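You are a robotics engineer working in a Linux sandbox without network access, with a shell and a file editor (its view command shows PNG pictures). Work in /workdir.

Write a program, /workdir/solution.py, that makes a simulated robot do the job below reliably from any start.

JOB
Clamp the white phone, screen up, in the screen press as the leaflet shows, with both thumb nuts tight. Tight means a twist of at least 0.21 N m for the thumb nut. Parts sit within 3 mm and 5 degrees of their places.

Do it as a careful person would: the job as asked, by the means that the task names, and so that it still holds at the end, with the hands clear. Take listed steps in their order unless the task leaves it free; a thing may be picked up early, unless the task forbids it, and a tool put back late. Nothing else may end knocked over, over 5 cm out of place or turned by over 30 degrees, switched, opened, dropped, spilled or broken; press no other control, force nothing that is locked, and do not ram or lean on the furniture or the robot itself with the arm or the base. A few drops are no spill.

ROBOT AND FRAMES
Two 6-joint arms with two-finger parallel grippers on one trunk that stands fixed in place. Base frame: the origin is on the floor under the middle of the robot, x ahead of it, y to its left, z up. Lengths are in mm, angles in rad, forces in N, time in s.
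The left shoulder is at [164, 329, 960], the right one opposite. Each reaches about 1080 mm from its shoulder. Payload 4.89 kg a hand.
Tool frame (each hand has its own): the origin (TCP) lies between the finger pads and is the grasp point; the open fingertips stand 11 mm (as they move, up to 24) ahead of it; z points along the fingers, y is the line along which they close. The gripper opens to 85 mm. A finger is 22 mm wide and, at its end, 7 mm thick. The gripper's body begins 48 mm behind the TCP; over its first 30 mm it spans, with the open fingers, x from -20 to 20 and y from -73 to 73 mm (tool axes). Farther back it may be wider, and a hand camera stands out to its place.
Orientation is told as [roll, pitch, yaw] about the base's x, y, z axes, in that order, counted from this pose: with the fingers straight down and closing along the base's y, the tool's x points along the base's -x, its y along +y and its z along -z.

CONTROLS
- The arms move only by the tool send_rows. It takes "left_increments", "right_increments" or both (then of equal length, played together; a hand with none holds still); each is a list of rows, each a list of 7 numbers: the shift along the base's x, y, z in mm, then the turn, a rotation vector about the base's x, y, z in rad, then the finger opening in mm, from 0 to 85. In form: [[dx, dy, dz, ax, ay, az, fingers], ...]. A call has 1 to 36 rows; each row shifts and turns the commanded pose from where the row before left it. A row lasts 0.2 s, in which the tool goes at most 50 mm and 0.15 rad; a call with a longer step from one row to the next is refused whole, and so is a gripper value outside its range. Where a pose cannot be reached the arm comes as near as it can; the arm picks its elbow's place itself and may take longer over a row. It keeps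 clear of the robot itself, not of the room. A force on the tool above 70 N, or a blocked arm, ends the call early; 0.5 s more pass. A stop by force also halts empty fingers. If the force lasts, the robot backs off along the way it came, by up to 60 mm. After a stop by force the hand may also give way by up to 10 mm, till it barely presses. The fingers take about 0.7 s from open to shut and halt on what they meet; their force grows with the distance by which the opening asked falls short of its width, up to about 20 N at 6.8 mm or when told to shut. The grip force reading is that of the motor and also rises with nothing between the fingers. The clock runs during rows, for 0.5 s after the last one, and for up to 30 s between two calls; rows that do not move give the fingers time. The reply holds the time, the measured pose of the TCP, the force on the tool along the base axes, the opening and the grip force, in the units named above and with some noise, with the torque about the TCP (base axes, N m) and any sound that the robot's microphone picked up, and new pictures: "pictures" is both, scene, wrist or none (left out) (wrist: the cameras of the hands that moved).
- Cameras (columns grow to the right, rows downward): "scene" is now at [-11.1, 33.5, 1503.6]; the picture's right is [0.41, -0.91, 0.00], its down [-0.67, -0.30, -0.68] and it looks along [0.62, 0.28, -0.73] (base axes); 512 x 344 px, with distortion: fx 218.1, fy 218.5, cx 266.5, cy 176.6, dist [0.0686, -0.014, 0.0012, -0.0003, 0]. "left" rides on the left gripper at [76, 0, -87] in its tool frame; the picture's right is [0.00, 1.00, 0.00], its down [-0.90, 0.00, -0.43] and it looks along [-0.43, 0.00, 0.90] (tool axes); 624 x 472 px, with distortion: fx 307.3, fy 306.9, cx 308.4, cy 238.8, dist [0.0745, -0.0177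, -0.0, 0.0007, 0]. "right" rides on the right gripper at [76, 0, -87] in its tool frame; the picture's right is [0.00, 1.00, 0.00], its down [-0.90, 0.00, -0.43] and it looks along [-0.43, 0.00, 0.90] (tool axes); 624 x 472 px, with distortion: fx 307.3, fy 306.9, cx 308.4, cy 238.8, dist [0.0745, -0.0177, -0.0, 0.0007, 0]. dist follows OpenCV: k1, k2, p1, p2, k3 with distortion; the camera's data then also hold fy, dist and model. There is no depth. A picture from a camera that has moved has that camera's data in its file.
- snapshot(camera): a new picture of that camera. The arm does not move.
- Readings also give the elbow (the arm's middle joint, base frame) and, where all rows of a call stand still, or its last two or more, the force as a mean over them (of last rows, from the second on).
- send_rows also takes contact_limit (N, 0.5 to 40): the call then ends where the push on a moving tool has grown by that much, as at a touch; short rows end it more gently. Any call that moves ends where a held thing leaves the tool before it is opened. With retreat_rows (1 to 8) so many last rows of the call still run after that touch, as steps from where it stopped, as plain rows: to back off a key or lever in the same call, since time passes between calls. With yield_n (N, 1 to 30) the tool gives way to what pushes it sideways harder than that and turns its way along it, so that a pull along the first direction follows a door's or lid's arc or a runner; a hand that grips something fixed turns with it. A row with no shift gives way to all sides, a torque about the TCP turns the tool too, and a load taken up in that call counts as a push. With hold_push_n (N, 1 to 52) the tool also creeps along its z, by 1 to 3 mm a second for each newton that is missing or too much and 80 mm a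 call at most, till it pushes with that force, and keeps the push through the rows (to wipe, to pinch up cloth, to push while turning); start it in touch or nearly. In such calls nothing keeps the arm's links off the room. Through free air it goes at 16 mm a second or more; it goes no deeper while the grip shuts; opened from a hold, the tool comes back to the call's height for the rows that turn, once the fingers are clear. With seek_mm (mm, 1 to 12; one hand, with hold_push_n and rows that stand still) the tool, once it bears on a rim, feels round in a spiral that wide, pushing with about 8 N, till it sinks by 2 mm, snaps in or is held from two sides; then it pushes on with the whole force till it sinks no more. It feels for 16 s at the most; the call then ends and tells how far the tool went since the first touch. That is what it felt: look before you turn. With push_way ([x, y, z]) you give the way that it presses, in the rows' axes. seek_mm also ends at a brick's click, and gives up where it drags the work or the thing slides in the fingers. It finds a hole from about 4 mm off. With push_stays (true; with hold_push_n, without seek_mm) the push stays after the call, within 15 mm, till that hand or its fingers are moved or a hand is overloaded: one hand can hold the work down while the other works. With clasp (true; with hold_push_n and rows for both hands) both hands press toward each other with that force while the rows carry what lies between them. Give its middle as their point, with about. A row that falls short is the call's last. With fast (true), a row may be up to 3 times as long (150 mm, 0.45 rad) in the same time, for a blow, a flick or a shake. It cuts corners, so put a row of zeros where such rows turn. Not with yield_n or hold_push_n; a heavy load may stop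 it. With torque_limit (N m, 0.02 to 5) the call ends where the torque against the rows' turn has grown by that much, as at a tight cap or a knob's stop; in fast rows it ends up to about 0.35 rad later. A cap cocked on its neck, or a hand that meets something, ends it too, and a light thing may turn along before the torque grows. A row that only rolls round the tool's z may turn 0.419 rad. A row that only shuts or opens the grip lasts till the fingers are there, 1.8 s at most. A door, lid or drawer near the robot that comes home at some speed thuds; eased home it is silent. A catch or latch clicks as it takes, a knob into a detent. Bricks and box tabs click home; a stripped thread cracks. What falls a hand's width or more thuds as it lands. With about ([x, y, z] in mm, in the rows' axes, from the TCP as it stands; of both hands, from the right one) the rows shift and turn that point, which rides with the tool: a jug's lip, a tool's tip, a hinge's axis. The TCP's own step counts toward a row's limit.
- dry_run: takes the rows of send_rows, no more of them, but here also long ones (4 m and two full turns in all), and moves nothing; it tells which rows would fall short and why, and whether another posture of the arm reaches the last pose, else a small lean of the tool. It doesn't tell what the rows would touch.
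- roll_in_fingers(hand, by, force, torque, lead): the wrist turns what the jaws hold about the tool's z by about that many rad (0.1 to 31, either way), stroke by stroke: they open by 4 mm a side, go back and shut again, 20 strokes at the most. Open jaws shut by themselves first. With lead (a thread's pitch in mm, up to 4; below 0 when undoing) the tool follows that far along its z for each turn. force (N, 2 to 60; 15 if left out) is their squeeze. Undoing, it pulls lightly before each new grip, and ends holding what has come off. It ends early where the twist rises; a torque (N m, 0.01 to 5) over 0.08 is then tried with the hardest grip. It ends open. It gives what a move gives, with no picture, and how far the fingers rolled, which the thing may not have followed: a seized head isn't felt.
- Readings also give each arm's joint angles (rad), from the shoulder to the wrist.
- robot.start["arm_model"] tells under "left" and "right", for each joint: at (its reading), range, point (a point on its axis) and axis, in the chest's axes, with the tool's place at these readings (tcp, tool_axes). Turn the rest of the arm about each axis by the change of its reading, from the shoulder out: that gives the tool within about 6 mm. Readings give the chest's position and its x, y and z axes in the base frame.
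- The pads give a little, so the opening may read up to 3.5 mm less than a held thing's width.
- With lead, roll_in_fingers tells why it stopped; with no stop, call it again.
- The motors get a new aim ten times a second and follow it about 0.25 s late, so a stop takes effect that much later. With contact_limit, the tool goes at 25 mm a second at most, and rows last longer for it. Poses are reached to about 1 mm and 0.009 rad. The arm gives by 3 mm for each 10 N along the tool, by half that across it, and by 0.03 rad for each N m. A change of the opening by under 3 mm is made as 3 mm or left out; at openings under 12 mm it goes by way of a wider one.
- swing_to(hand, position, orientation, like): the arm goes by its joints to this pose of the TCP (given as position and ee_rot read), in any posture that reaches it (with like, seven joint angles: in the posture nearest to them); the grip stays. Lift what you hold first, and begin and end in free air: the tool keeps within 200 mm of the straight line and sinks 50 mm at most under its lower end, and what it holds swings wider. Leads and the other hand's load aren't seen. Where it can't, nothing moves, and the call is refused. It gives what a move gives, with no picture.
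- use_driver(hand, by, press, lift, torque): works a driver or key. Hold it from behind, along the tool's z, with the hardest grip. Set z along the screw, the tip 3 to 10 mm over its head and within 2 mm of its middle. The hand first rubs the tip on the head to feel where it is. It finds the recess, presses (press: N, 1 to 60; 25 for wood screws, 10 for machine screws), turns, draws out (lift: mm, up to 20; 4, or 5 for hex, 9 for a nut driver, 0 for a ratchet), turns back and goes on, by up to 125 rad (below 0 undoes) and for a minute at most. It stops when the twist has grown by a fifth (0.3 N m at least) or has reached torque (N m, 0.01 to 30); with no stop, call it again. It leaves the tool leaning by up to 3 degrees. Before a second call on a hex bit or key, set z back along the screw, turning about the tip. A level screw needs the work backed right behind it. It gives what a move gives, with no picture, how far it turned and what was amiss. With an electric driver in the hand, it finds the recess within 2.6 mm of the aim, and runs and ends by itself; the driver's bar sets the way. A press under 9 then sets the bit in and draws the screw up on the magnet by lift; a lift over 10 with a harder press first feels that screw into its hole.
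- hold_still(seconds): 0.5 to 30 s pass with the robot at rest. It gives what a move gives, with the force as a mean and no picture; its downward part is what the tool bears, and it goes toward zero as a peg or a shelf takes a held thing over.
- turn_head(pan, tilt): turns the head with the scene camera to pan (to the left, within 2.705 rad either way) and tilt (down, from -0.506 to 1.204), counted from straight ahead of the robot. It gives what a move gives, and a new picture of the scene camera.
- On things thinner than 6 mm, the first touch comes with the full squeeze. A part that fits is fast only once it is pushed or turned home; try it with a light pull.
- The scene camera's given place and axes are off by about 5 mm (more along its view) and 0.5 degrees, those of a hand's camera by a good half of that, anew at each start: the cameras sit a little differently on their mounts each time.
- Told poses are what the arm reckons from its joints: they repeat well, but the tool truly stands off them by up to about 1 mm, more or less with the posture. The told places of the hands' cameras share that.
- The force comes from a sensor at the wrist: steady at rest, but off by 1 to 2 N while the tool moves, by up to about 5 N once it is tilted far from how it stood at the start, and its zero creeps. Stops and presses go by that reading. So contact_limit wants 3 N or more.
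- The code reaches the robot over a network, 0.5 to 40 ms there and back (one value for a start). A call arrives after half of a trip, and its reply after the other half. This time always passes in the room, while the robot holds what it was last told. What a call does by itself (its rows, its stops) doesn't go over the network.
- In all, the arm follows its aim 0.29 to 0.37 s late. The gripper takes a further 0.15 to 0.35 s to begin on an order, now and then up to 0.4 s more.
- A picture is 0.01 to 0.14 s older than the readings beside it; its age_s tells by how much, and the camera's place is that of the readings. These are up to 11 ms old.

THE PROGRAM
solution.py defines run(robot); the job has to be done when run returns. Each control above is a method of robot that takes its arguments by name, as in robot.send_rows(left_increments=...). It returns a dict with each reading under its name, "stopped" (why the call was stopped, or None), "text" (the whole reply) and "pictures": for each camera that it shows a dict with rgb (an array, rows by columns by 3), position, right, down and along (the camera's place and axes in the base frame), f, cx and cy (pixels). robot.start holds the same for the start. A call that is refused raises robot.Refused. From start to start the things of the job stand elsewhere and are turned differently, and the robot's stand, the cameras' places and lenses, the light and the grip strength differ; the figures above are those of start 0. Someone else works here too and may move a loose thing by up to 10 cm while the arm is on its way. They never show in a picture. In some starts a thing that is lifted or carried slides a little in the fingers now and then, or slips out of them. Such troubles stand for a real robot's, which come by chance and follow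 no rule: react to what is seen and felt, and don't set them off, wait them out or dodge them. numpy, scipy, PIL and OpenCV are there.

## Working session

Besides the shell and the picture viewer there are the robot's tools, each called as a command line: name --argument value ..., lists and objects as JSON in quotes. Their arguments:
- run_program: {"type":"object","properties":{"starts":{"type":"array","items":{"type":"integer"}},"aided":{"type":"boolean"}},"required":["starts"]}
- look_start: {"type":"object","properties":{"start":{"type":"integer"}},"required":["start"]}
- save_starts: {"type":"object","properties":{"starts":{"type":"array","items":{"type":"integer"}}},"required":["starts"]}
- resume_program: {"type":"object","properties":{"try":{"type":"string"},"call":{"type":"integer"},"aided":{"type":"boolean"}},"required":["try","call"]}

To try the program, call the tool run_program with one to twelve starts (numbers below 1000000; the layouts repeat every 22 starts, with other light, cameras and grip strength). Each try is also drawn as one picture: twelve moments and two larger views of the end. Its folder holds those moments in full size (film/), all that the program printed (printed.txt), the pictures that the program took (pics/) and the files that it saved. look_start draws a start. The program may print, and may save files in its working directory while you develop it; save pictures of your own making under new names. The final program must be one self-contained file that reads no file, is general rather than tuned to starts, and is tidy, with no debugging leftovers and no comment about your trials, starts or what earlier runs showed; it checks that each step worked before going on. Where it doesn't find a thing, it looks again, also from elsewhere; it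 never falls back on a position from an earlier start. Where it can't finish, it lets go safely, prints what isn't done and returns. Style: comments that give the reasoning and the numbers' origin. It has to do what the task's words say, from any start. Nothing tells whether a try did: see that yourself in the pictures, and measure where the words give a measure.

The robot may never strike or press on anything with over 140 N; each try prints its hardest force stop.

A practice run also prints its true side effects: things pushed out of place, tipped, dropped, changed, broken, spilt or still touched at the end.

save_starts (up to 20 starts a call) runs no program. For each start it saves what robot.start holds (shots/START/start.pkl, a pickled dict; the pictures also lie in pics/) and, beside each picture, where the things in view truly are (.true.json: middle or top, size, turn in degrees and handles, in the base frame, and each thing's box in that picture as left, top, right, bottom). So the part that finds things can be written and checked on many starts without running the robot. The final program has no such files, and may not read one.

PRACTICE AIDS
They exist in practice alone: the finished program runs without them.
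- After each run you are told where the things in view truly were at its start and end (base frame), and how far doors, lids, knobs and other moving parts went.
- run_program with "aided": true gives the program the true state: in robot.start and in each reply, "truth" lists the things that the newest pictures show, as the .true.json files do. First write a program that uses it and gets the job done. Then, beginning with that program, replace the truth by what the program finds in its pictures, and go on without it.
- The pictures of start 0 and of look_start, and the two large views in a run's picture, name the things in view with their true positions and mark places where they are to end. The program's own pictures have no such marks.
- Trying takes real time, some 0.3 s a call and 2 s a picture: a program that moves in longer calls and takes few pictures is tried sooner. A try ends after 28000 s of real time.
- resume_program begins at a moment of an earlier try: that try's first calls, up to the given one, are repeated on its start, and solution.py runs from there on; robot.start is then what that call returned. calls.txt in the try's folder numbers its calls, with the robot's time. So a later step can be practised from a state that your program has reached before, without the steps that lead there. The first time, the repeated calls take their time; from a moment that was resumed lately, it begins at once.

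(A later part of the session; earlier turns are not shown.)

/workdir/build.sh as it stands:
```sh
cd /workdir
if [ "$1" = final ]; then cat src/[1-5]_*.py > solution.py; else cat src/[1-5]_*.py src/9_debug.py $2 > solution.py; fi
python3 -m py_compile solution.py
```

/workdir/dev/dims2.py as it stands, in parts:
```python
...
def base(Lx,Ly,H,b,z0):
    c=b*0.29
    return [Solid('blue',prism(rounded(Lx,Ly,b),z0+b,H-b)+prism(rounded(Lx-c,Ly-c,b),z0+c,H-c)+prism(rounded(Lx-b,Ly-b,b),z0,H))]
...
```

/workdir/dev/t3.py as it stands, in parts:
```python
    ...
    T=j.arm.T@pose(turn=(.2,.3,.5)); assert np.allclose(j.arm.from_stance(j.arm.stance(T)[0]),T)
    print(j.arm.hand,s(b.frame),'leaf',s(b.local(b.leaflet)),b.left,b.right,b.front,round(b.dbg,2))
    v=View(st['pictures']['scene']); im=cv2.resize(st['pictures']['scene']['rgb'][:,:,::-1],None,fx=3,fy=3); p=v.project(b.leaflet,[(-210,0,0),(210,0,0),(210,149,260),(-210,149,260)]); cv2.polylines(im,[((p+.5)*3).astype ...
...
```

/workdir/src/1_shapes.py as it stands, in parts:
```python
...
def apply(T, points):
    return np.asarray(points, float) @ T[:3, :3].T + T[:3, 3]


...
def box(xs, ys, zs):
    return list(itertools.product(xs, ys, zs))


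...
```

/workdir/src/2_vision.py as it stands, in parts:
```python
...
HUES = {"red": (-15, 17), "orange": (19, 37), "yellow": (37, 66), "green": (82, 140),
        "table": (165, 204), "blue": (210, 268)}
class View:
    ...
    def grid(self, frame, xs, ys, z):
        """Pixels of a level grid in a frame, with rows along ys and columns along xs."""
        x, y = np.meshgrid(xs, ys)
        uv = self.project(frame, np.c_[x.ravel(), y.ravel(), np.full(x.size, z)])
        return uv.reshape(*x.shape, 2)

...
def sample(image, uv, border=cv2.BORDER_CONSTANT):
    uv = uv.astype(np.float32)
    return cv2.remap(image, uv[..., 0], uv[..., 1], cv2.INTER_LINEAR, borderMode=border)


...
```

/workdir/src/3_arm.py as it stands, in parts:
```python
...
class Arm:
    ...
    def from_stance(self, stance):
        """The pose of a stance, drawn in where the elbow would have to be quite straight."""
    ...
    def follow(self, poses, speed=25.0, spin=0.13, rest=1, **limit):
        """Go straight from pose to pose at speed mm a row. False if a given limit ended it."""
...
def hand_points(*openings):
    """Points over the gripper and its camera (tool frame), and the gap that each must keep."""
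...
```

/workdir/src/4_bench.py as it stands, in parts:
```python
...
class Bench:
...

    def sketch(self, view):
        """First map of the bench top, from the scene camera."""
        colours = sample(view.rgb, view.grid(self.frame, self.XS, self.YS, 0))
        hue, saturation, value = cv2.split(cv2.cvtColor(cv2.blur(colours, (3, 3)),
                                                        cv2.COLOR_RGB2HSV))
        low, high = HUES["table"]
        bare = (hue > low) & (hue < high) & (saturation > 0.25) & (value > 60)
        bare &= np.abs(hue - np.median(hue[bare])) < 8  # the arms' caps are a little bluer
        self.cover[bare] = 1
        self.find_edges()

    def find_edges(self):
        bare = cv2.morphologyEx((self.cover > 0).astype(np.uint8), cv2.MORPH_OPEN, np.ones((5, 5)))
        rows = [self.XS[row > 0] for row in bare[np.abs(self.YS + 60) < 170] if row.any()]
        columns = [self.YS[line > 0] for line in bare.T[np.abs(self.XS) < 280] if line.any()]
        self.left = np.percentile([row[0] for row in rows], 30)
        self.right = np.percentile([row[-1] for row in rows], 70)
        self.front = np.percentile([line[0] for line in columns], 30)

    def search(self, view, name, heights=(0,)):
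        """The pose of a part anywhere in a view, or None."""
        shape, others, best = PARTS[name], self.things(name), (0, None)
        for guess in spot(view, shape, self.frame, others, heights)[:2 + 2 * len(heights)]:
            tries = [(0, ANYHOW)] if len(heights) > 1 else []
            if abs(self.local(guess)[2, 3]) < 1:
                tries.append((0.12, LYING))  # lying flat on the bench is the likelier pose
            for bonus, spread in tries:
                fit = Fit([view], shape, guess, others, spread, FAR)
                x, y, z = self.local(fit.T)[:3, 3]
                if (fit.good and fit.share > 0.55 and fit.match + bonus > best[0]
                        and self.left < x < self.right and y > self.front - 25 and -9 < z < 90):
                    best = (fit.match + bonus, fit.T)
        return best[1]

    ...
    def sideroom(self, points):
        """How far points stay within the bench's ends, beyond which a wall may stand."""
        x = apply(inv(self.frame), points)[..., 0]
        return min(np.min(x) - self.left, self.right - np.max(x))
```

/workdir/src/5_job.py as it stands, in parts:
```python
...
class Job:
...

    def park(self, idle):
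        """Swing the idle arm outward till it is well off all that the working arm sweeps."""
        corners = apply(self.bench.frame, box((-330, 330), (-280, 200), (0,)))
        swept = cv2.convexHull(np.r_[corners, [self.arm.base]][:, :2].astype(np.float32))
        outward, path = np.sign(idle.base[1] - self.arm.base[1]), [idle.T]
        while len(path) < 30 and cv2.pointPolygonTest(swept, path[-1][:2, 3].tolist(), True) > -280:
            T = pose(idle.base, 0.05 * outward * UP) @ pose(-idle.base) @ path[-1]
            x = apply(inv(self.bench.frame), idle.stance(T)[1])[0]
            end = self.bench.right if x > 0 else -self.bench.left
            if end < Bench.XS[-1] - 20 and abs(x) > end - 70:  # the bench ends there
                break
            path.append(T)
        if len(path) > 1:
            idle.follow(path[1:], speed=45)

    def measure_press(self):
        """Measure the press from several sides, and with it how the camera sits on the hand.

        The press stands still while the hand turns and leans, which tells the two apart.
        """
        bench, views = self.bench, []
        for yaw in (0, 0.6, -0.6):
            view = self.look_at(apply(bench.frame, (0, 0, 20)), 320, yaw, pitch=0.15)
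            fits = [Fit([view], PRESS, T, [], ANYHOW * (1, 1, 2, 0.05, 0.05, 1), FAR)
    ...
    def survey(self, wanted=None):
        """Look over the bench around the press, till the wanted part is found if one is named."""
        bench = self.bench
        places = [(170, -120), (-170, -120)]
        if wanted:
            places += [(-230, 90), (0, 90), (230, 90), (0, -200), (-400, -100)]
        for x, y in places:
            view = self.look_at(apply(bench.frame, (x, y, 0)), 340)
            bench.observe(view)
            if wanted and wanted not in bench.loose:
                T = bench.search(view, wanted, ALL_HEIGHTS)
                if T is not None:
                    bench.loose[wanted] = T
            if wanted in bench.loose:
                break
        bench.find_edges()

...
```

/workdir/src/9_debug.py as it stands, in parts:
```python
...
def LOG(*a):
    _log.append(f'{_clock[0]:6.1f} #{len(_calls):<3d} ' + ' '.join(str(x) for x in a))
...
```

View /workdir/view/a.png

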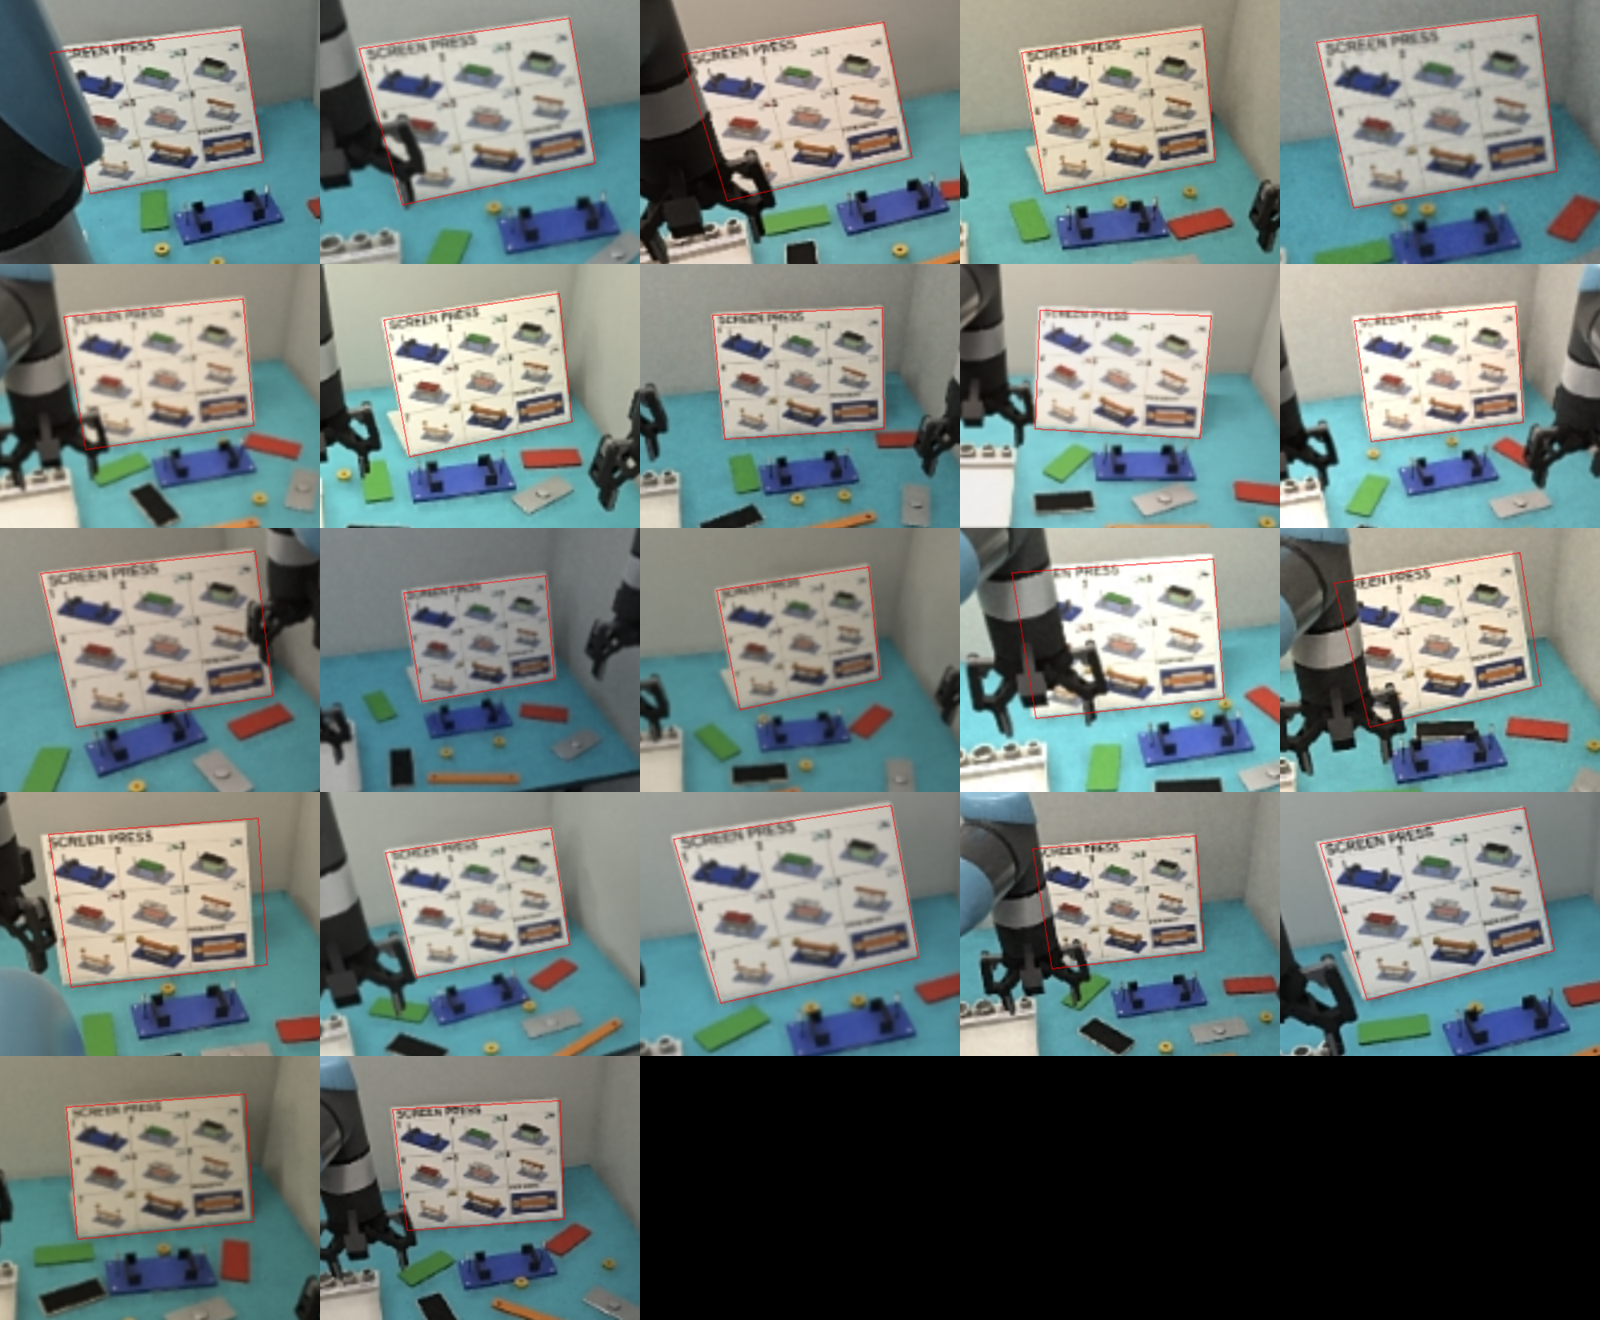

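```bash
cd /workdir && python3 - <<'E'
s=open('src/4_bench.py').read()
a=s.index("    def sketch(self, view):"); b=s.index("    def search(self, view")
s=s[:a]+'''    def sketch(self, view):
        """First map of the bench top and of its edges, from the scene camera."""
        xs = np.arange(-1600.0, 1600, 2)
        colours = sample(view.rgb, view.grid(self.frame, xs, self.YS, 0))
        hue, saturation, value = cv2.split(cv2.cvtColor(cv2.blur(colours, (3, 3)),
                                                        cv2.COLOR_RGB2HSV))
        low, high = HUES["table"]
        bare = (hue > low) & (hue < high) & (saturation > 0.25) & (value > 60)
        bare &= np.abs(hue - np.median(hue[bare])) < 8  # the arms' caps are a little bluer
        self.cover[bare[:, np.isin(xs, self.XS)]] = 1
        self.left, self.right, self.front = self.edges(bare, xs)

    def edges(self, bare, xs):
        """Left end, right end and front of the bare top; things hide it in some rows."""
        bare = cv2.morphologyEx(bare.astype(np.uint8), cv2.MORPH_OPEN, np.ones((5, 5))) > 0
        rows = [xs[row] for row in bare[np.abs(self.YS + 60) < 170] if row.any()]
        columns = [self.YS[line] for line in bare.T[np.abs(xs) < 280] if line.any()]
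        return np.array([np.percentile([row[0] for row in rows], 20),
                         np.percentile([row[-1] for row in rows], 80),
                         np.percentile([line[0] for line in columns], 20)])

    def refine_edges(self):
        """Take each edge from the hand camera's map, where that shows the same edge."""
        old, new = (self.left, self.right, self.front), self.edges(self.cover > 0, self.XS)
        self.left, self.right, self.front = np.where(np.abs(new - old) < 40, new, old)

'''+s[b:]
open('src/4_bench.py','w').write(s)
s=open('src/5_job.py').read()
s=s.replace("bench.find_edges()","bench.refine_edges()")
a=s.index("    def park(self, idle):"); b=s.index("    def measure_press(self)")
s=s[:a]+'''    def park(self, idle):
        """Draw the idle arm in, and swing it outward till it is well off the working arm's way."""
        corners = apply(self.bench.frame, box((-330, 330), (-280, 200), (0,)))
        swept = cv2.convexHull(np.r_[corners, [self.arm.base]][:, :2].astype(np.float32))
        outward, (points, _) = np.sign(idle.base[1] - self.arm.base[1]), hand_points(85)
        stance = idle.stance(idle.T)[0]
        stance[1] = min(stance[1], 400)
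        path = [idle.from_stance(stance)]
        while len(path) < 30 and cv2.pointPolygonTest(swept, path[-1][:2, 3].tolist(), True) > -350:
            stance[0] += 0.05 * outward
            T = idle.from_stance(stance)
            if self.bench.sideroom(np.r_[apply(T, points), [idle.stance(T)[1]]]) < 100:
                break
            path.append(T)
        idle.follow(path, speed=40)

'''+s[b:]
open('src/5_job.py','w').write(s)
E
python3 dev/t3.py | cut -c1-200; sed -i '/self.dbg=score/d' src/4_bench.py; sed -i 's/,round(b.dbg,2))/)/' dev/t3.py; sh build.sh
```

```text
0 park right [405. -34.] left [751. 497. 740.] [  0.   0. -48.] leaf [-70. 196.   0.] [ 0.  0. -0.] -1036.0 374.0 -276.0 0.85
1 park left [576. 469.] right [ 856. -221.  740.] [  0.   0. -92.] leaf [-80. 180.   0.] [0. 0. 6.] -990.8 372.0 -272.0 0.86
2 park left [578. 415.] right [ 851. -256.  740.] [  0.   0. -88.] leaf [-104.  166.    0.] [0. 0. 0.] -954.0 362.0 -268.0 0.68
3 park left [572. 498.] right [ 870. -209.  740.] [  0.   0. -92.] leaf [ 82. 182.   0.] [0. 0. 9.] -1150.0 370.8 -274.0 0.85
4 park left [571. 506.] right [ 859. -207.  740.] [  0.   0. -92.] leaf [ 44. 166.   0.] [0. 0. 2.] -904.8 368.0 -270.0 0.84
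5 park left [576. 391.] right [ 863. -308.  740.] [  0.   0. -92.] leaf [-44. 134.   0.] [0. 0. 0.] -1152.0 368.0 -274.0 0.68
6 park left [575. 471.] right [ 867. -219.  740.] [  0.   0. -88.] leaf [118. 142.   0.] [0. 0. 6.] -1138.8 362.0 -276.0 0.79
7 park left [574. 479.] right [ 869. -204.  740.] [  0.   0. -88.] leaf [ 34. 170.   0.] [ 0.  0. -7.] -1150.0 366.0 -274.0 0.73
8 park left [576. 452.] right [ 930. -226.  740.] [  0.   0. -88.] leaf [-40. 146.   0.] [ 0.  0. -7.] -1116.0 376.0 -276.0 0.66
9 park left [574. 357.] right [ 873. -315.  740.] [  0.   0. -88.] leaf [ 66. 178.   0.] [ 0.  0. -6.] -1160.0 366.0 -280.0 0.77
10 park left [497. 143.] right [ 851. -221.  740.] [  0.   0. -88.] leaf [96. 74.  0.] [  0.   0. -15.] -556.0 370.0 -270.0 0.57
11 park left [577. 410.] right [ 930. -269.  740.] [  0.   0. -92.] leaf [ 98. 144.   0.] [0. 0. 5.] -1170.0 384.0 -278.0 0.6
12 park left [576. 464.] right [ 863. -212.  740.] [  0.   0. -88.] leaf [ 68. 170.   0.] [0. 0. 9.] -1142.0 374.0 -274.0 0.81
13 park left [575. 468.] right [ 878. -218.  740.] [  0.   0. -88.] leaf [-104.  160.    0.] [ 0.  0. -5.] -1076.8 376.0 -280.0 0.77
14 park left [574. 481.] right [ 860. -204.  740.] [  0.   0. -88.] leaf [ 76. 182.   0.] [0. 0. 6.] -1008.0 368.0 -274.0 0.69
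15 park right [ 553. -262.] left [707. 483. 740.] [  0.   0. -48.] leaf [-12. 136.   0.] [ 0.  0. -2.] -614.0 1102.4 -400.0 0.74
16 park left [578. 424.] right [ 865. -253.  740.] [  0.   0. -88.] leaf [100. 144.   0.] [ 0.  0. -5.] -996.0 370.0 -274.0 0.77
17 park left [572. 499.] right [ 868. -214.  740.] [  0.   0. -92.] leaf [-14. 186.   0.] [0. 0. 6.] -916.8 376.0 -274.0 0.89
18 park left [576. 467.] right [ 869. -224.  740.] [  0.   0. -92.] leaf [-44. 186.   0.] [0. 0. 0.] -1140.0 370.0 -272.0 0.65
19 park left [577. 403.] right [ 859. -307.  740.] [  0.   0. -92.] leaf [-26. 210.   0.] [0. 0. 6.] -942.0 372.0 -270.8 0.87
20 park left [574. 479.] right [ 834. -199.  740.] [  0.   0. -88.] leaf [ 56. 152.   0.] [0. 0. 0.] -1136.0 360.0 -268.0 0.84
21 park left [577. 448.] right [ 856. -224.  740.] [  0.   0. -88.] leaf [ -2. 196.   0.] [ 0.  0. -9.] -1054.0 372.0 -274.0 0.79
```

```bash
cd /workdir && python3 - <<'E'
import pickle,cv2,numpy as np
ims=[]
for n in (15,10,0):
    st=pickle.load(open(f'shots/{n}/start.pkl','rb')); im=st['pictures']['scene']['rgb']
    h,s,v=cv2.split(cv2.cvtColor(cv2.blur(im.astype(np.float32),(3,3)),cv2.COLOR_RGB2HSV))
    hm=cv2.applyColorMap(np.clip((h-170)*255/45,0,255).astype(np.uint8),cv2.COLORMAP_JET); hm[(s<0.25)|(v<60)|(h<170)|(h>215)]=0
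    ims.append(np.vstack([im[:,:,::-1],hm]))
cv2.imwrite('view/a.png',np.hstack(ims))
E
```

```text
(no output)
```

View /workdir/view/a.png

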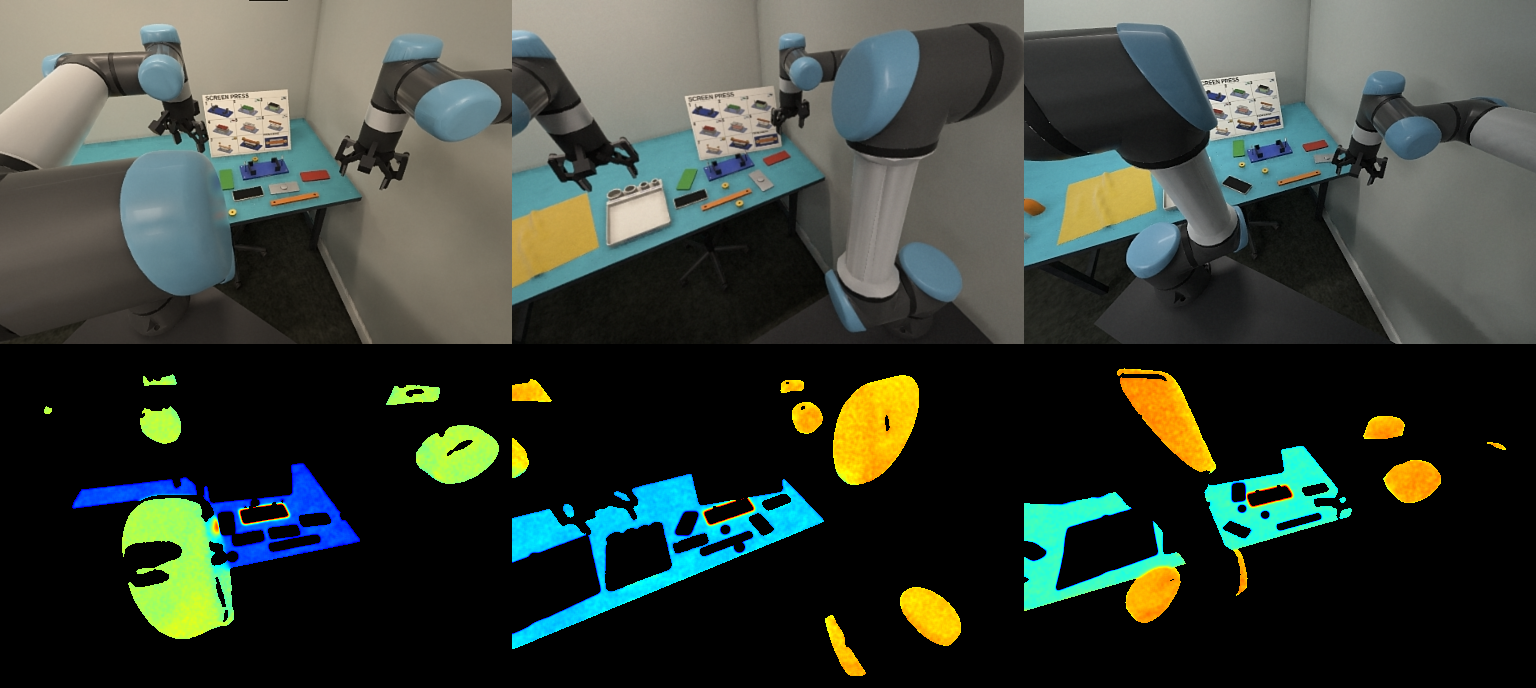

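```bash
cd /workdir && python3 - <<'E'
s=open('src/4_bench.py').read()
a=s.index("    def sketch(self, view):"); b=s.index("    def search(self, view")
s=s[:a]+'''    def sketch(self, view):
        """First map of the bench top, from the scene camera."""
        colours = sample(view.rgb, view.grid(self.frame, self.XS, self.YS, 0))
        hue, saturation, value = cv2.split(cv2.cvtColor(cv2.blur(colours, (3, 3)),
                                                        cv2.COLOR_RGB2HSV))
        low, high = HUES["table"]
        bare = (hue > low) & (hue < high) & (saturation > 0.25) & (value > 60)
        by_press = np.hypot(*np.meshgrid(self.XS, self.YS)) < 180
        bare &= np.abs(hue - np.median(hue[bare & by_press])) < 8  # the arms' caps are bluer
        self.cover[bare] = 1
        self.find_edges()

    def find_edges(self):
        """The bench's front and ends; an end counts as far off if the top runs off the map."""
        bare = cv2.morphologyEx((self.cover > 0).astype(np.uint8), cv2.MORPH_OPEN, np.ones((5, 5)))
        rows = [self.XS[row > 0] for row in bare[np.abs(self.YS + 60) < 170] if row.any()]
        columns = [self.YS[line > 0] for line in bare.T[np.abs(self.XS) < 280] if line.any()]
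        self.left = -2000 if bare[:, :10].any() else np.percentile([r[0] for r in rows], 30)
        self.right = 2000 if bare[:, -10:].any() else np.percentile([r[-1] for r in rows], 70)
        self.front = np.percentile([line[0] for line in columns], 30)

'''+s[b:]
open('src/4_bench.py','w').write(s)
s=open('src/5_job.py').read()
s=s.replace("bench.refine_edges()","bench.find_edges()")
open('src/5_job.py','w').write(s)
E
python3 dev/t3.py | awk '{print $1,$3,$4,$5,$6,$(NF-2),$(NF-1),$NF}'; sh build.sh
```

```text
0 right [405. -34.] left -2000 372.0 -272.0
1 left [576. 469.] right -2000 372.0 -270.0
2 left [578. 415.] right -2000 360.0 -266.0
3 left [572. 498.] right -2000 370.0 -272.0
4 left [571. 506.] right -2000 366.0 -268.0
5 left [576. 391.] right -2000 366.0 -272.0
6 left [575. 471.] right -2000 360.0 -274.0
7 left [574. 479.] right -2000 366.0 -272.0
8 left [576. 452.] right -2000 374.0 -273.20000000000005
9 left [574. 357.] right -2000 364.0 -278.0
10 left [576. 464.] right -2000 368.0 -268.0
11 left [577. 410.] right -2000 382.0 -276.0
12 left [576. 464.] right -2000 374.0 -272.0
13 left [575. 468.] right -2000 376.0 -278.0
14 left [574. 481.] right -2000 368.0 -272.0
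15 right [377. -11.] left -2000 360.0 -260.0
16 left [578. 424.] right -2000 370.0 -270.0
17 left [572. 499.] right -2000 376.0 -272.0
18 left [576. 467.] right -2000 370.0 -270.0
19 left [577. 403.] right -2000 370.0 -270.0
20 left [574. 479.] right -2000 360.0 -266.0
21 left [577. 448.] right -2000 370.0 -270.0
```

run_program --starts '[10]'

```text
start 10: the program ran to its end; ended at 647 s after 260 calls; force stops 0; side effects: none; picture: runs/011_start10/film.png
truly, at the start (base frame, mm): green pad middle [882.0, -21.0, 744.0], turned -29.0 degrees; white phone middle [753.0, -9.0, 745.0], turned -92.0 degrees; red pad middle [821.0, -446.0, 744.0], turned -87.0 degrees; pressure plate middle [715.0, -312.0, 748.0], turned -173.0 degrees; bridge bar middle [678.0, -140.0, 745.0], turned 90.0 degrees; thumb nut middle [752.0, -158.0, 747.0], turned 54.0 degrees; thumb nut middle [627.0, -176.0, 747.0], turned 81.0 degrees; leaflet middle [1033.0, -331.0, 873.0], turned -103.0 degrees
truly, at the end (base frame, mm): green pad middle [868.0, -215.0, 756.0], turned -90.0 degrees; white phone middle [868.0, -215.0, 765.0], turned -90.0 degrees; red pad middle [868.0, -215.0, 773.0], turned -90.0 degrees; pressure plate middle [869.0, -214.0, 785.0], turned -90.0 degrees; bridge bar middle [868.0, -215.0, 798.0], turned 90.0 degrees; thumb nut middle [868.0, -125.0, 812.0], turned -23.0 degrees; thumb nut middle [868.0, -305.0, 811.0], turned -7.0 degrees; leaflet middle [1033.0, -331.0, 873.0], turned -103.0 degrees; microfibre cloth middle [823.0, 495.0, 742.0], its own corners [[644.0, 627.0, 741.0], [687.0, 318.0, 741.0], [1002.0, 366.0, 741.0], [957.0, 667.0, 741.0]], 99% lying open; cleaning tray middle [800.0, 185.0, 754.0],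 turned -90.0 degrees
```

```bash
cd /workdir && cut -c1-230 runs/011_start10/log.txt; cat runs/011_start10/printed.txt
```

```text
   4.2 #1   find_press right press [ 850.92 -220.61  740.  ] [  0.    0.  -87.8] leaflet [96. 74.  0.] [  0.   0. -15.] edges -2000 368.0 -268.0
  33.0 #13  measure_press press [ 867.77 -215.08  740.05] [ -0.   -0.  -89.9] leaflet [98. 72.  0.] [  0.    0.  -13.5] edges -2000 368.0 -268.0 cam [ 0.47 -1.1   8.6 ] [-0.4  0.3  0.2]
  46.8 #17  survey () edges -2000 368.0 -270.0 phone [752.  -9. 740.]; red pad [ 820. -446.  740.]; first thu [ 752. -158.  740.]; green pad [882. -21. 740.]; bridge ba [ 678. -140.  740.]; pressure  [ 715. -311.  740.]; second th
  50.9 #19  locate green pad [881.22 -21.15 739.72] [ -0.1  -0.1 -28.8] local [-193.9    13.89   -0.3 ] [-0.1 -0.1 61.1]
  60.9 #26      send_rows {'contact_limit': 8} [] [881.3, -20.9, 759.7] F [0.0, 0.2, 0.4] T [-0.07, 0.01, 0.02] 71.2
  64.6 #29  measure_held slid [-0.3   0.02 -0.31] [-0.  -0.2  0.1] at [-194.47   13.9    30.94] [-0.  -0.2 61.2] m 0.98
  64.6 #29  pick green pad exact=True grasp [-0.09 -0.   20.63] [ 0.   0.  -0.1] open 57.1 slack 10 side 366
  69.1 #31  measure_held slid [ 0.09 -0.43 -0.42] [ 0.  -0.2  0. ] at [ 1.01 -0.85 49.9 ] [ 0.1 -0.2  0.1] m 0.76
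  71.5 #34  measure_held slid [ 0.17 -0.44 -0.27] [ 0.1 -0.2  0.1] at [ 0.09  0.23 52.05] [ 0.2 -0.2  0.1] m 0.71
  71.5 #35  measure_held slid [ 0.17 -0.45 -0.28] [ 0.1 -0.2  0.1] at [ 0.09  0.23 52.05] [ 0.2 -0.2  0.1] m 0.74
  75.1 #39  measure_held slid [ 0.12 -0.46 -0.25] [-0.  -0.2  0.1] at [-0.07  0.11 42.48] [ 0.1 -0.2  0.1] m 0.90
  76.6 #40      send_rows {'contact_limit': 7} [] [868.1, -214.9, 796.4] F [0.3, 0.0, -0.1] T [0.0, 0.06, 0.0] 57.1
  79.2 #41      send_rows {'contact_limit': 12} [] [868.6, -215.0, 772.5] F [0.7, 0.4, 1.8] T [0.1, 0.08, 0.0] 57.1
  82.3 #43  set_in ('green pad',) done 
  88.8 #46  locate green pad [ 868.04 -215.44  751.16] [  0.2  -0.2 -89.8] local [ 0.35  0.28 11.11] [ 0.2 -0.2  0.1]
  88.8 #46  mount ('green pad',) done 
  93.4 #48  locate phone [752.53  -9.18 740.23] [ -0.2  -0.  -91.6] local [-206.17 -114.77    0.21] [-0.2 -0.  -1.8]
 105.3 #55      send_rows {'contact_limit': 8} [] [751.9, -10.0, 760.4] F [0.0, -0.1, 0.3] T [-0.01, 0.01, 0.01] 71.2
 108.9 #58  measure_held slid [-0.23 -0.35  0.23] [-0.1 -0.2  0. ] at [-206.13 -116.1    31.64] [-0.1 -0.2 -1.8] m 0.90
 108.9 #58  pick phone exact=True grasp [ 0.45  0.06 20.57] [   0.2   -0.  -180. ] open 59.2 slack 120 side 374
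 113.9 #60  measure_held slid [-0.3  -0.54  0.12] [-0.  -0.3 -0. ] at [ 0.4   0.34 49.7 ] [ 0.3 -0.1 -0.2] m 0.88
 115.2 #62  measure_held slid [-0.38 -0.6   0.23] [ 0.  -0.3  0. ] at [ 0.26 -0.51 51.42] [-0.2  0.1 -0.2] m 0.90
 115.2 #63  measure_held slid [-0.37 -0.59  0.23] [ 0.1 -0.3 -0. ] at [ 0.26 -0.5  51.42] [-0.2  0.1 -0.2] m 0.91
 118.9 #67  measure_held slid [-0.35 -0.49  0.42] [ 0.1 -0.3 -0.1] at [ 0.08 -0.5  43.1 ] [-0.2  0.1 -0.2] m 0.91
 120.4 #68      send_rows {'contact_limit': 7} [] [867.8, -216.1, 795.7] F [-0.3, -0.3, -0.9] T [0.01, -0.04, 0.0] 59.2
 122.4 #69      send_rows {'contact_limit': 12} [] [868.3, -216.1, 780.7] F [-1.0, -0.3, 3.8] T [-0.15, -0.07, 0.0] 59.2
 125.9 #71  set_in ('phone',) done 
 132.4 #74  locate phone [ 867.57 -215.3   760.45] [ -0.2  -0.3 -90.1] local [ 0.22 -0.19 20.41] [-0.2 -0.3 -0.2]
 132.4 #74  mount ('phone',) done 
 136.7 #76  locate red pad [ 820.02 -446.38  739.35] [ -0.3  -0.1 -87. ] local [231.19 -48.26  -0.74] [-0.3 -0.1  2.9]
 147.5 #82      send_rows {'contact_limit': 8} [] [819.9, -445.7, 761.7] F [-0.3, -0.5, 0.6] T [0.05, -0.03, 0.01] 71.2
 151.2 #85  measure_held slid [ 0.29 -0.09 -0.37] [ 0.1 -0.2  0.2] at [232.11 -48.3   30.46] [ 0.1 -0.2  3. ] m 0.89
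 151.2 #85  pick red pad exact=True grasp [-0.21 -0.16 22.18] [ 0.4 -5.   0.2] open 57.1 slack 168 side 6
 156.1 #87  measure_held slid [ 0.55 -0.27 -0.25] [ 0.1 -0.2  0.1] at [ 1.13 -0.59 49.31] [ 0.1  0.2 -0. ] m 0.70
 157.4 #89  measure_held slid [ 0.35 -0.58 -0.51] [ 0.  -0.2  0.1] at [ 0.23 -0.06 51.67] [-0.1 -0.3 -0. ] m 0.76
 157.4 #90  measure_held slid [ 0.35 -0.58 -0.53] [ 0.  -0.2  0.1] at [ 0.23 -0.07 51.65] [-0.2 -0.3 -0. ] m 0.78
 159.0 #92  measure_held slid [ 0.12 -0.51 -0.25] [ 0.  -0.3  0.1] at [-0.81  0.17 42.52] [0.  0.1 0. ] m 0.74
 161.6 #94      send_rows {'contact_limit': 7} [] [867.6, -215.0, 798.0] F [0.2, -0.4, -0.2] T [0.08, 0.06, -0.02] 57.1
 163.0 #95      send_rows {'contact_limit': 12} [] [868.0, -214.9, 791.3] F [0.1, -0.1, 2.8] T [-0.1, 0.06, -0.02] 57.1
 165.7 #97  set_in ('red pad',) done 
 172.4 #100 locate red pad [ 867.67 -215.57  769.29] [ -0.6  -0.2 -89.8] local [ 0.49 -0.1  29.24] [-0.6 -0.2  0. ]
 172.4 #100 mount ('red pad',) done 
 176.2 #102 locate pressure plate [ 714.5  -311.81  738.36] [ 0.3 -0.6  7.5] local [  96.37 -153.48   -1.71] [ 0.3 -0.6 97.4]
 186.1 #109     send_rows {'contact_limit': 8} [] [714.4, -312.6, 759.9] F [-0.1, -0.7, 0.5] T [0.08, 0.0, 0.02] 71.2
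 189.9 #112 measure_held slid [ 0.05  0.03 -0.29] [ 0.1 -0.5  0.1] at [  97.11 -153.13   31.05] [ 0.1 -0.5 97.5] m 0.74
 189.9 #112 pick pressure plate exact=True grasp [-0.22 -0.   20.58] [ 0.  -0.2  0.1] open 59.2 slack 263 side 103
 195.1 #114 measure_held slid [ 0.06  0.53 -4.22] [ 0.1 -0.3 -0.1] at [ 1.34 -1.65 44.45] [  0.2   0.1 179.6] m 0.75
 196.6 #116 measure_held slid [ 0.1   0.67 -4.39] [ 0.1 -0.4 -0. ] at [-0.39 -0.89 51.37] [   0.2    0.  -179.8] m 0.74
 196.6 #117 measure_held slid [ 0.11  0.67 -4.39] [ 0.1 -0.4 -0. ] at [-0.4  -0.89 51.38] [   0.2    0.1 -179.8] m 0.77
 200.3 #121 measure_held slid [ 0.29  0.7  -4.33] [ 0.1 -0.4 -0. ] at [-0.26  0.1  43.23] [   0.1    0.1 -179.9] m 0.73
 201.8 #122     send_rows {'contact_limit': 7} [] [868.8, -215.1, 801.6] F [-0.6, -1.2, 3.4] T [0.26, -0.04, 0.02] 59.2
 205.3 #124 set_in ('pressure plate',) done 
 211.9 #127 locate pressure plate [ 868.03 -214.72  776.84] [ 0.7  0.1 90.2] local [-0.36  0.26 36.79] [   0.7    0.1 -179.9]
 211.9 #127 mount ('pressure plate',) done 
 216.1 #129 locate bridge bar [ 677.9  -139.95  739.97] [  0.3  -0.1 -90.3] local [ -75.56 -189.69   -0.08] [ 0.3 -0.1 -0.4]
 227.5 #135     send_rows {'contact_limit': 8} [] [677.7, -140.1, 765.4] F [0.0, -0.5, 0.5] T [0.05, 0.01, 0.01] 36.0
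 230.8 #138 measure_held slid [-0.53 -0.23 -0.05] [0.  0.1 0. ] at [ -75.8  -190.12   31.71] [ 0.1  0.1 -0.4] m 0.94
 230.8 #138 pick bridge bar exact=True grasp [ 0.06 -0.05 25.48] [ -0.1  -0.  179.9] open 24.0 slack 248 side 252
 234.9 #140 measure_held slid [ 0.24 -0.31 -0.05] [ 0.  0. -0.] at [ 1.7  -2.68 82.12] [-0.1  0.   0.1] m 0.89
 238.3 #144 measure_held slid [-0.03 -0.39 -0.25] [ 0.1  0.  -0. ] at [ 0.24 -0.26 85.12] [-0.   0.   0.1] m 0.85
 238.3 #145 measure_held slid [-0.17 -0.39 -0.27] [ 0.1  0.  -0. ] at [ 0.1  -0.26 85.1 ] [-0.   0.   0.1] m 0.87
 239.9 #147 measure_held slid [-0.02 -0.5  -0.09] [0.1 0.  0. ] at [ 0.25 -0.17 75.78] [-0.   0.   0.1] m 0.87
 241.4 #148     send_rows {'contact_limit': 7} [] [868.0, -215.1, 833.5] F [0.5, -0.4, -1.0] T [0.03, 0.07, 0.0] 24.0
 243.5 #149     send_rows {'contact_limit': 12} [] [867.9, -215.3, 818.9] F [-0.6, -0.4, 2.6] T [0.02, -0.04, 0.0] 24.0
 246.1 #151 set_in ('bridge bar',) done 
 253.1 #154 locate bridge bar [ 867.7  -214.94  793.28] [  0.9  -0.9 -90.1] local [-0.14 -0.06 53.23] [ 0.9 -0.9 -0.2]
 253.1 #154 mount ('bridge bar',) done 
 256.7 #156 locate first thumb nut [ 751.71 -158.04  740.18] [  0.2  -0.1 -89.9] local [ -57.31 -115.93    0.13] [ 0.2 -0.1 -0. ]
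 265.4 #162     send_rows {'contact_limit': 8} [] [751.3, -157.5, 766.9] F [0.3, -0.5, 0.5] T [0.05, 0.05, 0.03] 41.1
 268.6 #165 measure_held slid [-0.35  0.17 -0.06] [-0.3  0.3 -0. ] at [ -57.99 -116.87   32.44] [-0.4  0.3 -0. ] m 0.83
 268.6 #165 pick first thumb nut exact=True grasp [ 0.02 -0.05 26.84] [  0.   -0.  104.8] open 28.7 slack 185 side 238
 272.8 #167 measure_held slid [-0.72  0.31 -0.09] [-0.6  0.7 -0. ] at [-88.95  -2.96  81.23] [-0.   0.1 59.8] m 0.77
 275.1 #170 measure_held slid [-0.51  0.36  0.08] [-0.7  0.6 -0. ] at [-90.09   0.04  85.41] [-0.1  0.1 59.8] m 0.91
 275.1 #171 measure_held slid [-0.64  0.35  0.02] [-0.8  0.6 -0. ] at [-90.14  -0.07  85.34] [-0.2  0.  59.8] m 0.78
 276.7 #173 measure_held slid [-0.28  0.28 -0.11] [-0.8  0.6 -0. ] at [-89.2   -0.3   75.81] [-0.2  0.1 59.8] m 0.71
 278.1 #174     send_rows {'contact_limit': 7} ['stopped in row 4 (right .. as asked'] [867.5, -126.3, 837.8] F [0.0, -0.5, 1.0] T [0.03, 0.02, 0.02] 28.7
 286.0 #177 set_in ('first thumb nut',) done 
 291.9 #180 locate first thumb nut [ 867.69 -125.08  810.54] [  -0.5    0.3 -167.7] local [-89.99   0.12  70.5 ] [ -0.5   0.3 -77.9]
 291.9 #180 mount ('first thumb nut',) done 
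 301.4 #184     send_rows {'contact_limit': 8} [] [867.4, -125.5, 837.2] F [0.0, -0.7, 0.5] T [0.07, -0.01, 0.04] 42.0
 366.8 #185     roll_in_fingers {'lead': 1.25, 'by': 31} ['fingers rolled: 19.373', 'strokes: 7'] [868.3, -125.0, 833.8] F [-0.2, -0.5, 0.3] T [0.06, -0.04, 0.03] 43.5
 368.3 #186 run_down ('first thumb nut',) done 
 376.6 #189 locate second thumb nut [ 626.95 -176.62  740.26] [  0.1  -0.1 -89.9] local [ -39.01 -240.73    0.21] [ 0.1 -0.  -0. ]
 385.3 #195     send_rows {'contact_limit': 8} [] [626.6, -176.4, 767.9] F [-0.1, -0.4, 0.6] T [0.03, -0.01, 0.01] 42.0
 389.1 #198 measure_held slid [-0.13  0.12 -0.05] [-0.2  0.2 -0. ] at [ -39.8  -241.25   31.42] [-0.2  0.2 -0. ] m 0.79
 389.1 #198 pick second thumb nut exact=True grasp [ 0.15 -0.11 27.88] [  0.2  -0.  105. ] open 26.9 slack 309 side 218
 393.9 #200 measure_held slid [-0.17  0.18 -0.16] [-0.5 -0.4 -0. ] at [89.68 -0.63 85.9 ] [-0.3 -0.5 59.6] m 0.80
 396.1 #203 measure_held slid [-0.44  0.1  -0.29] [-0.6  0.5 -0. ] at [90.3  -0.99 84.98] [ 0.   0.9 59.5] m 0.75
 398.6 #206 measure_held slid [-0.46  0.01 -0.01] [-0.5 -0.2 -0. ] at [90.37 -0.62 76.05] [ 0.2 -0.8 59.6] m 0.71
 402.1 #209     send_rows {'contact_limit': 7} [] [868.0, -306.1, 839.0] F [-1.1, -1.0, 4.0] T [0.02, -0.02, 0.01] 26.9
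 410.0 #212 set_in ('second thumb nut',) done 
 416.0 #215 locate second thumb nut [ 867.76 -305.05  810.54] [   0.     0.3 -167.9] local [89.98 -0.21 70.48] [  0.    0.3 -78.1]
 416.0 #215 mount ('second thumb nut',) done 
 428.3 #222     send_rows {'contact_limit': 8} [] [867.9, -304.2, 837.9] F [0.1, -0.7, 0.1] T [0.07, 0.04, 0.02] 41.1
 495.1 #224     roll_in_fingers {'lead': 1.25, 'by': 31} ['fingers rolled: 19.722', 'strokes: 7'] [868.0, -304.9, 834.7] F [-0.2, -0.7, -0.5] T [0.08, 0.0, 0.01] 41.1
 496.5 #225 run_down ('second thumb nut',) done 
 512.1 #231     send_rows {'contact_limit': 8} [] [868.1, -304.9, 830.5] F [-0.6, -0.6, -0.3] T [0.08, -0.1, 0.01] 41.1
 531.9 #232     roll_in_fingers {'lead': 1.25, 'by': 6, 'torque': 0.32} ['fingers rolled: 6.004', 'strokes: 3'] [868.2, -304.8, 829.7] F [-0.2, -0.9, -0.5] T [0.1, -0.03, 0.01] 41.1
 533.3 #233 tighten ('second thumb nut',) done 
 545.4 #238     send_rows {'contact_limit': 8} [] [868.5, -124.8, 830.5] F [-0.5, -0.4, -0.1] T [0.02, -0.08, 0.02] 40.8
 567.5 #241     roll_in_fingers {'lead': 1.25, 'by': 6, 'torque': 0.32} ['fingers rolled: 6.004', 'strokes: 3'] [868.1, -125.3, 829.6] F [-0.3, -0.5, -0.4] T [0.05, -0.06, 0.02] 44.0
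 569.0 #242 tighten ('first thumb nut',) done 
 582.3 #247     send_rows {'contact_limit': 8} [] [867.9, -305.1, 830.4] F [-0.1, -0.9, -0.2] T [0.11, 0.0, 0.03] 40.8
 602.7 #248     roll_in_fingers {'lead': 1.25, 'by': 6, 'torque': 0.32} ['fingers rolled: 6.004', 'strokes: 3'] [868.0, -305.0, 829.3] F [-0.2, -0.8, -0.6] T [0.11, -0.01, 0.01] 42.8
 604.1 #249 tighten ('second thumb nut',) done 
 616.2 #254     send_rows {'contact_limit': 8} [] [867.2, -125.5, 831.1] F [0.2, -0.6, -0.2] T [0.06, 0.03, 0.04] 42.3
 637.3 #256     roll_in_fingers {'lead': 1.25, 'by': 6, 'torque': 0.32} ['fingers rolled: 6.004', 'strokes: 3'] [868.1, -124.8, 829.1] F [-0.1, -0.5, -0.9] T [0.06, 0.0, 0.0] 41.1
 638.7 #257 tighten ('first thumb nut',) done 
 646.6 #260 real 665 cpu 13
```

View /workdir/runs/011_start10/film.png

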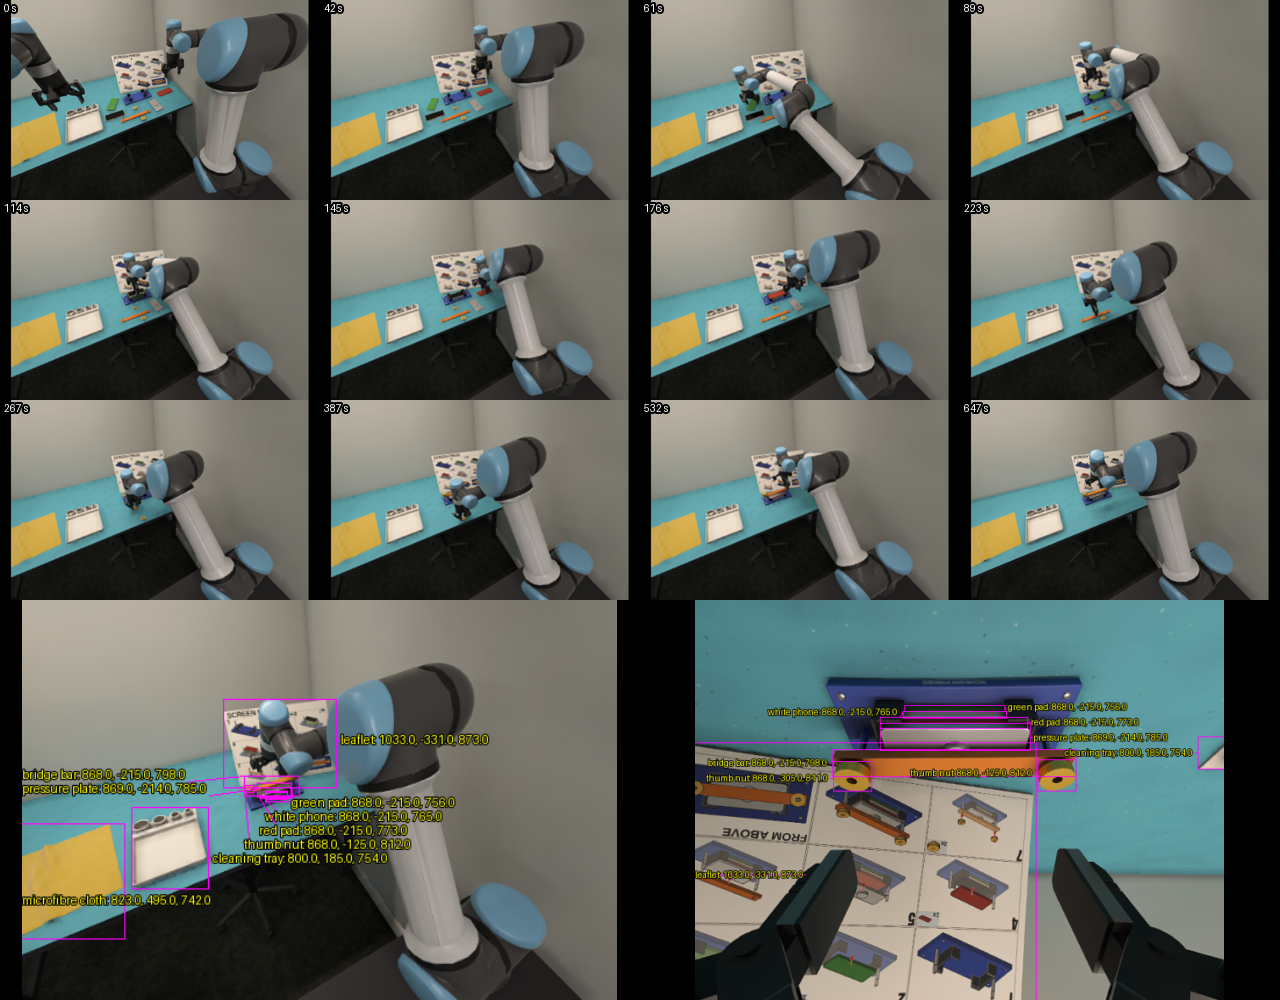

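```bash
cd /workdir && tail -12 runs/011_start10/calls.txt | cut -c1-150; cat > dev/x1.py <<'E'

def _run(robot):
    def rows(r, **k):
        o = robot.send_rows(right_increments=r, **k); LOG('rows', o['right_position'], o['right_ee_rot'], 'F', o['right_force'], 'T', o['right_ft_torque'], o['right_opening'], o['right_finger_force']); return o
    o = robot.roll_in_fingers(hand='right', by=8, torque=0.3, lead=1.25); LOG(o['text'])
    rows([[0]*6+[42]]*3)
    o=robot.hold_still(seconds=1); LOG(o['text'])
    rows([[0]*6+[0]]*3)
    for i in range(8):
        o=rows([[0,0,0,0,0,-0.03,0]]+[[0]*7]*3)
    o=robot.hold_still(seconds=2); LOG(o['right_ft_torque'])
    rows([[0]*6+[42]]*3)
E
sh build.sh dev dev/x1.py
```

```text
249 604.1 s send_rows
250 611.3 s send_rows
251 612.2 s send_rows
252 613.4 s send_rows
253 614.4 s send_rows
254 616.2 s send_rows
255 617.2 s send_rows
256 637.3 s roll_in_fingers
257 638.7 s send_rows
258 640.2 s send_rows
259 646.6 s send_rows
260 646.7 s snapshot
```

resume_program --try "runs/011_start10" --call 256

```text
start 10: the program ran to its end; ended at 703 s after 14 calls; force stops 0; side effects: none; picture: runs/012_start10/film.png
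truly, at the start (base frame, mm): green pad middle [882.0, -21.0, 744.0], turned -29.0 degrees; white phone middle [753.0, -9.0, 745.0], turned -92.0 degrees; red pad middle [821.0, -446.0, 744.0], turned -87.0 degrees; pressure plate middle [715.0, -312.0, 748.0], turned -173.0 degrees; bridge bar middle [678.0, -140.0, 745.0], turned 90.0 degrees; thumb nut middle [752.0, -158.0, 747.0], turned 54.0 degrees; thumb nut middle [627.0, -176.0, 747.0], turned 81.0 degrees; leaflet middle [1033.0, -331.0, 873.0], turned -103.0 degrees
truly, at the end (base frame, mm): green pad middle [868.0, -215.0, 756.0], turned -90.0 degrees; white phone middle [868.0, -215.0, 765.0], turned -90.0 degrees; red pad middle [868.0, -215.0, 773.0], turned -90.0 degrees; pressure plate middle [869.0, -214.0, 785.0], turned -90.0 degrees; bridge bar middle [868.0, -215.0, 798.0], turned 91.0 degrees; thumb nut middle [868.0, -125.0, 810.0], turned -107.0 degrees; thumb nut middle [868.0, -305.0, 812.0], turned -4.0 degrees; leaflet middle [1033.0, -331.0, 873.0], turned -103.0 degrees; cleaning tray middle [800.0, 185.0, 754.0], turned -90.0 degrees; microfibre cloth middle [823.0, 495.0, 742.0], its own corners [[644.0, 627.0, 741.0], [687.0, 318.0, 741.0], [1002.0, 366.0, 741.0], [957.0, 667.0, 741.0]], 99% lying open; lab stool middle [894.0, 17.0, 280.0], turned 20.0 degrees
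```

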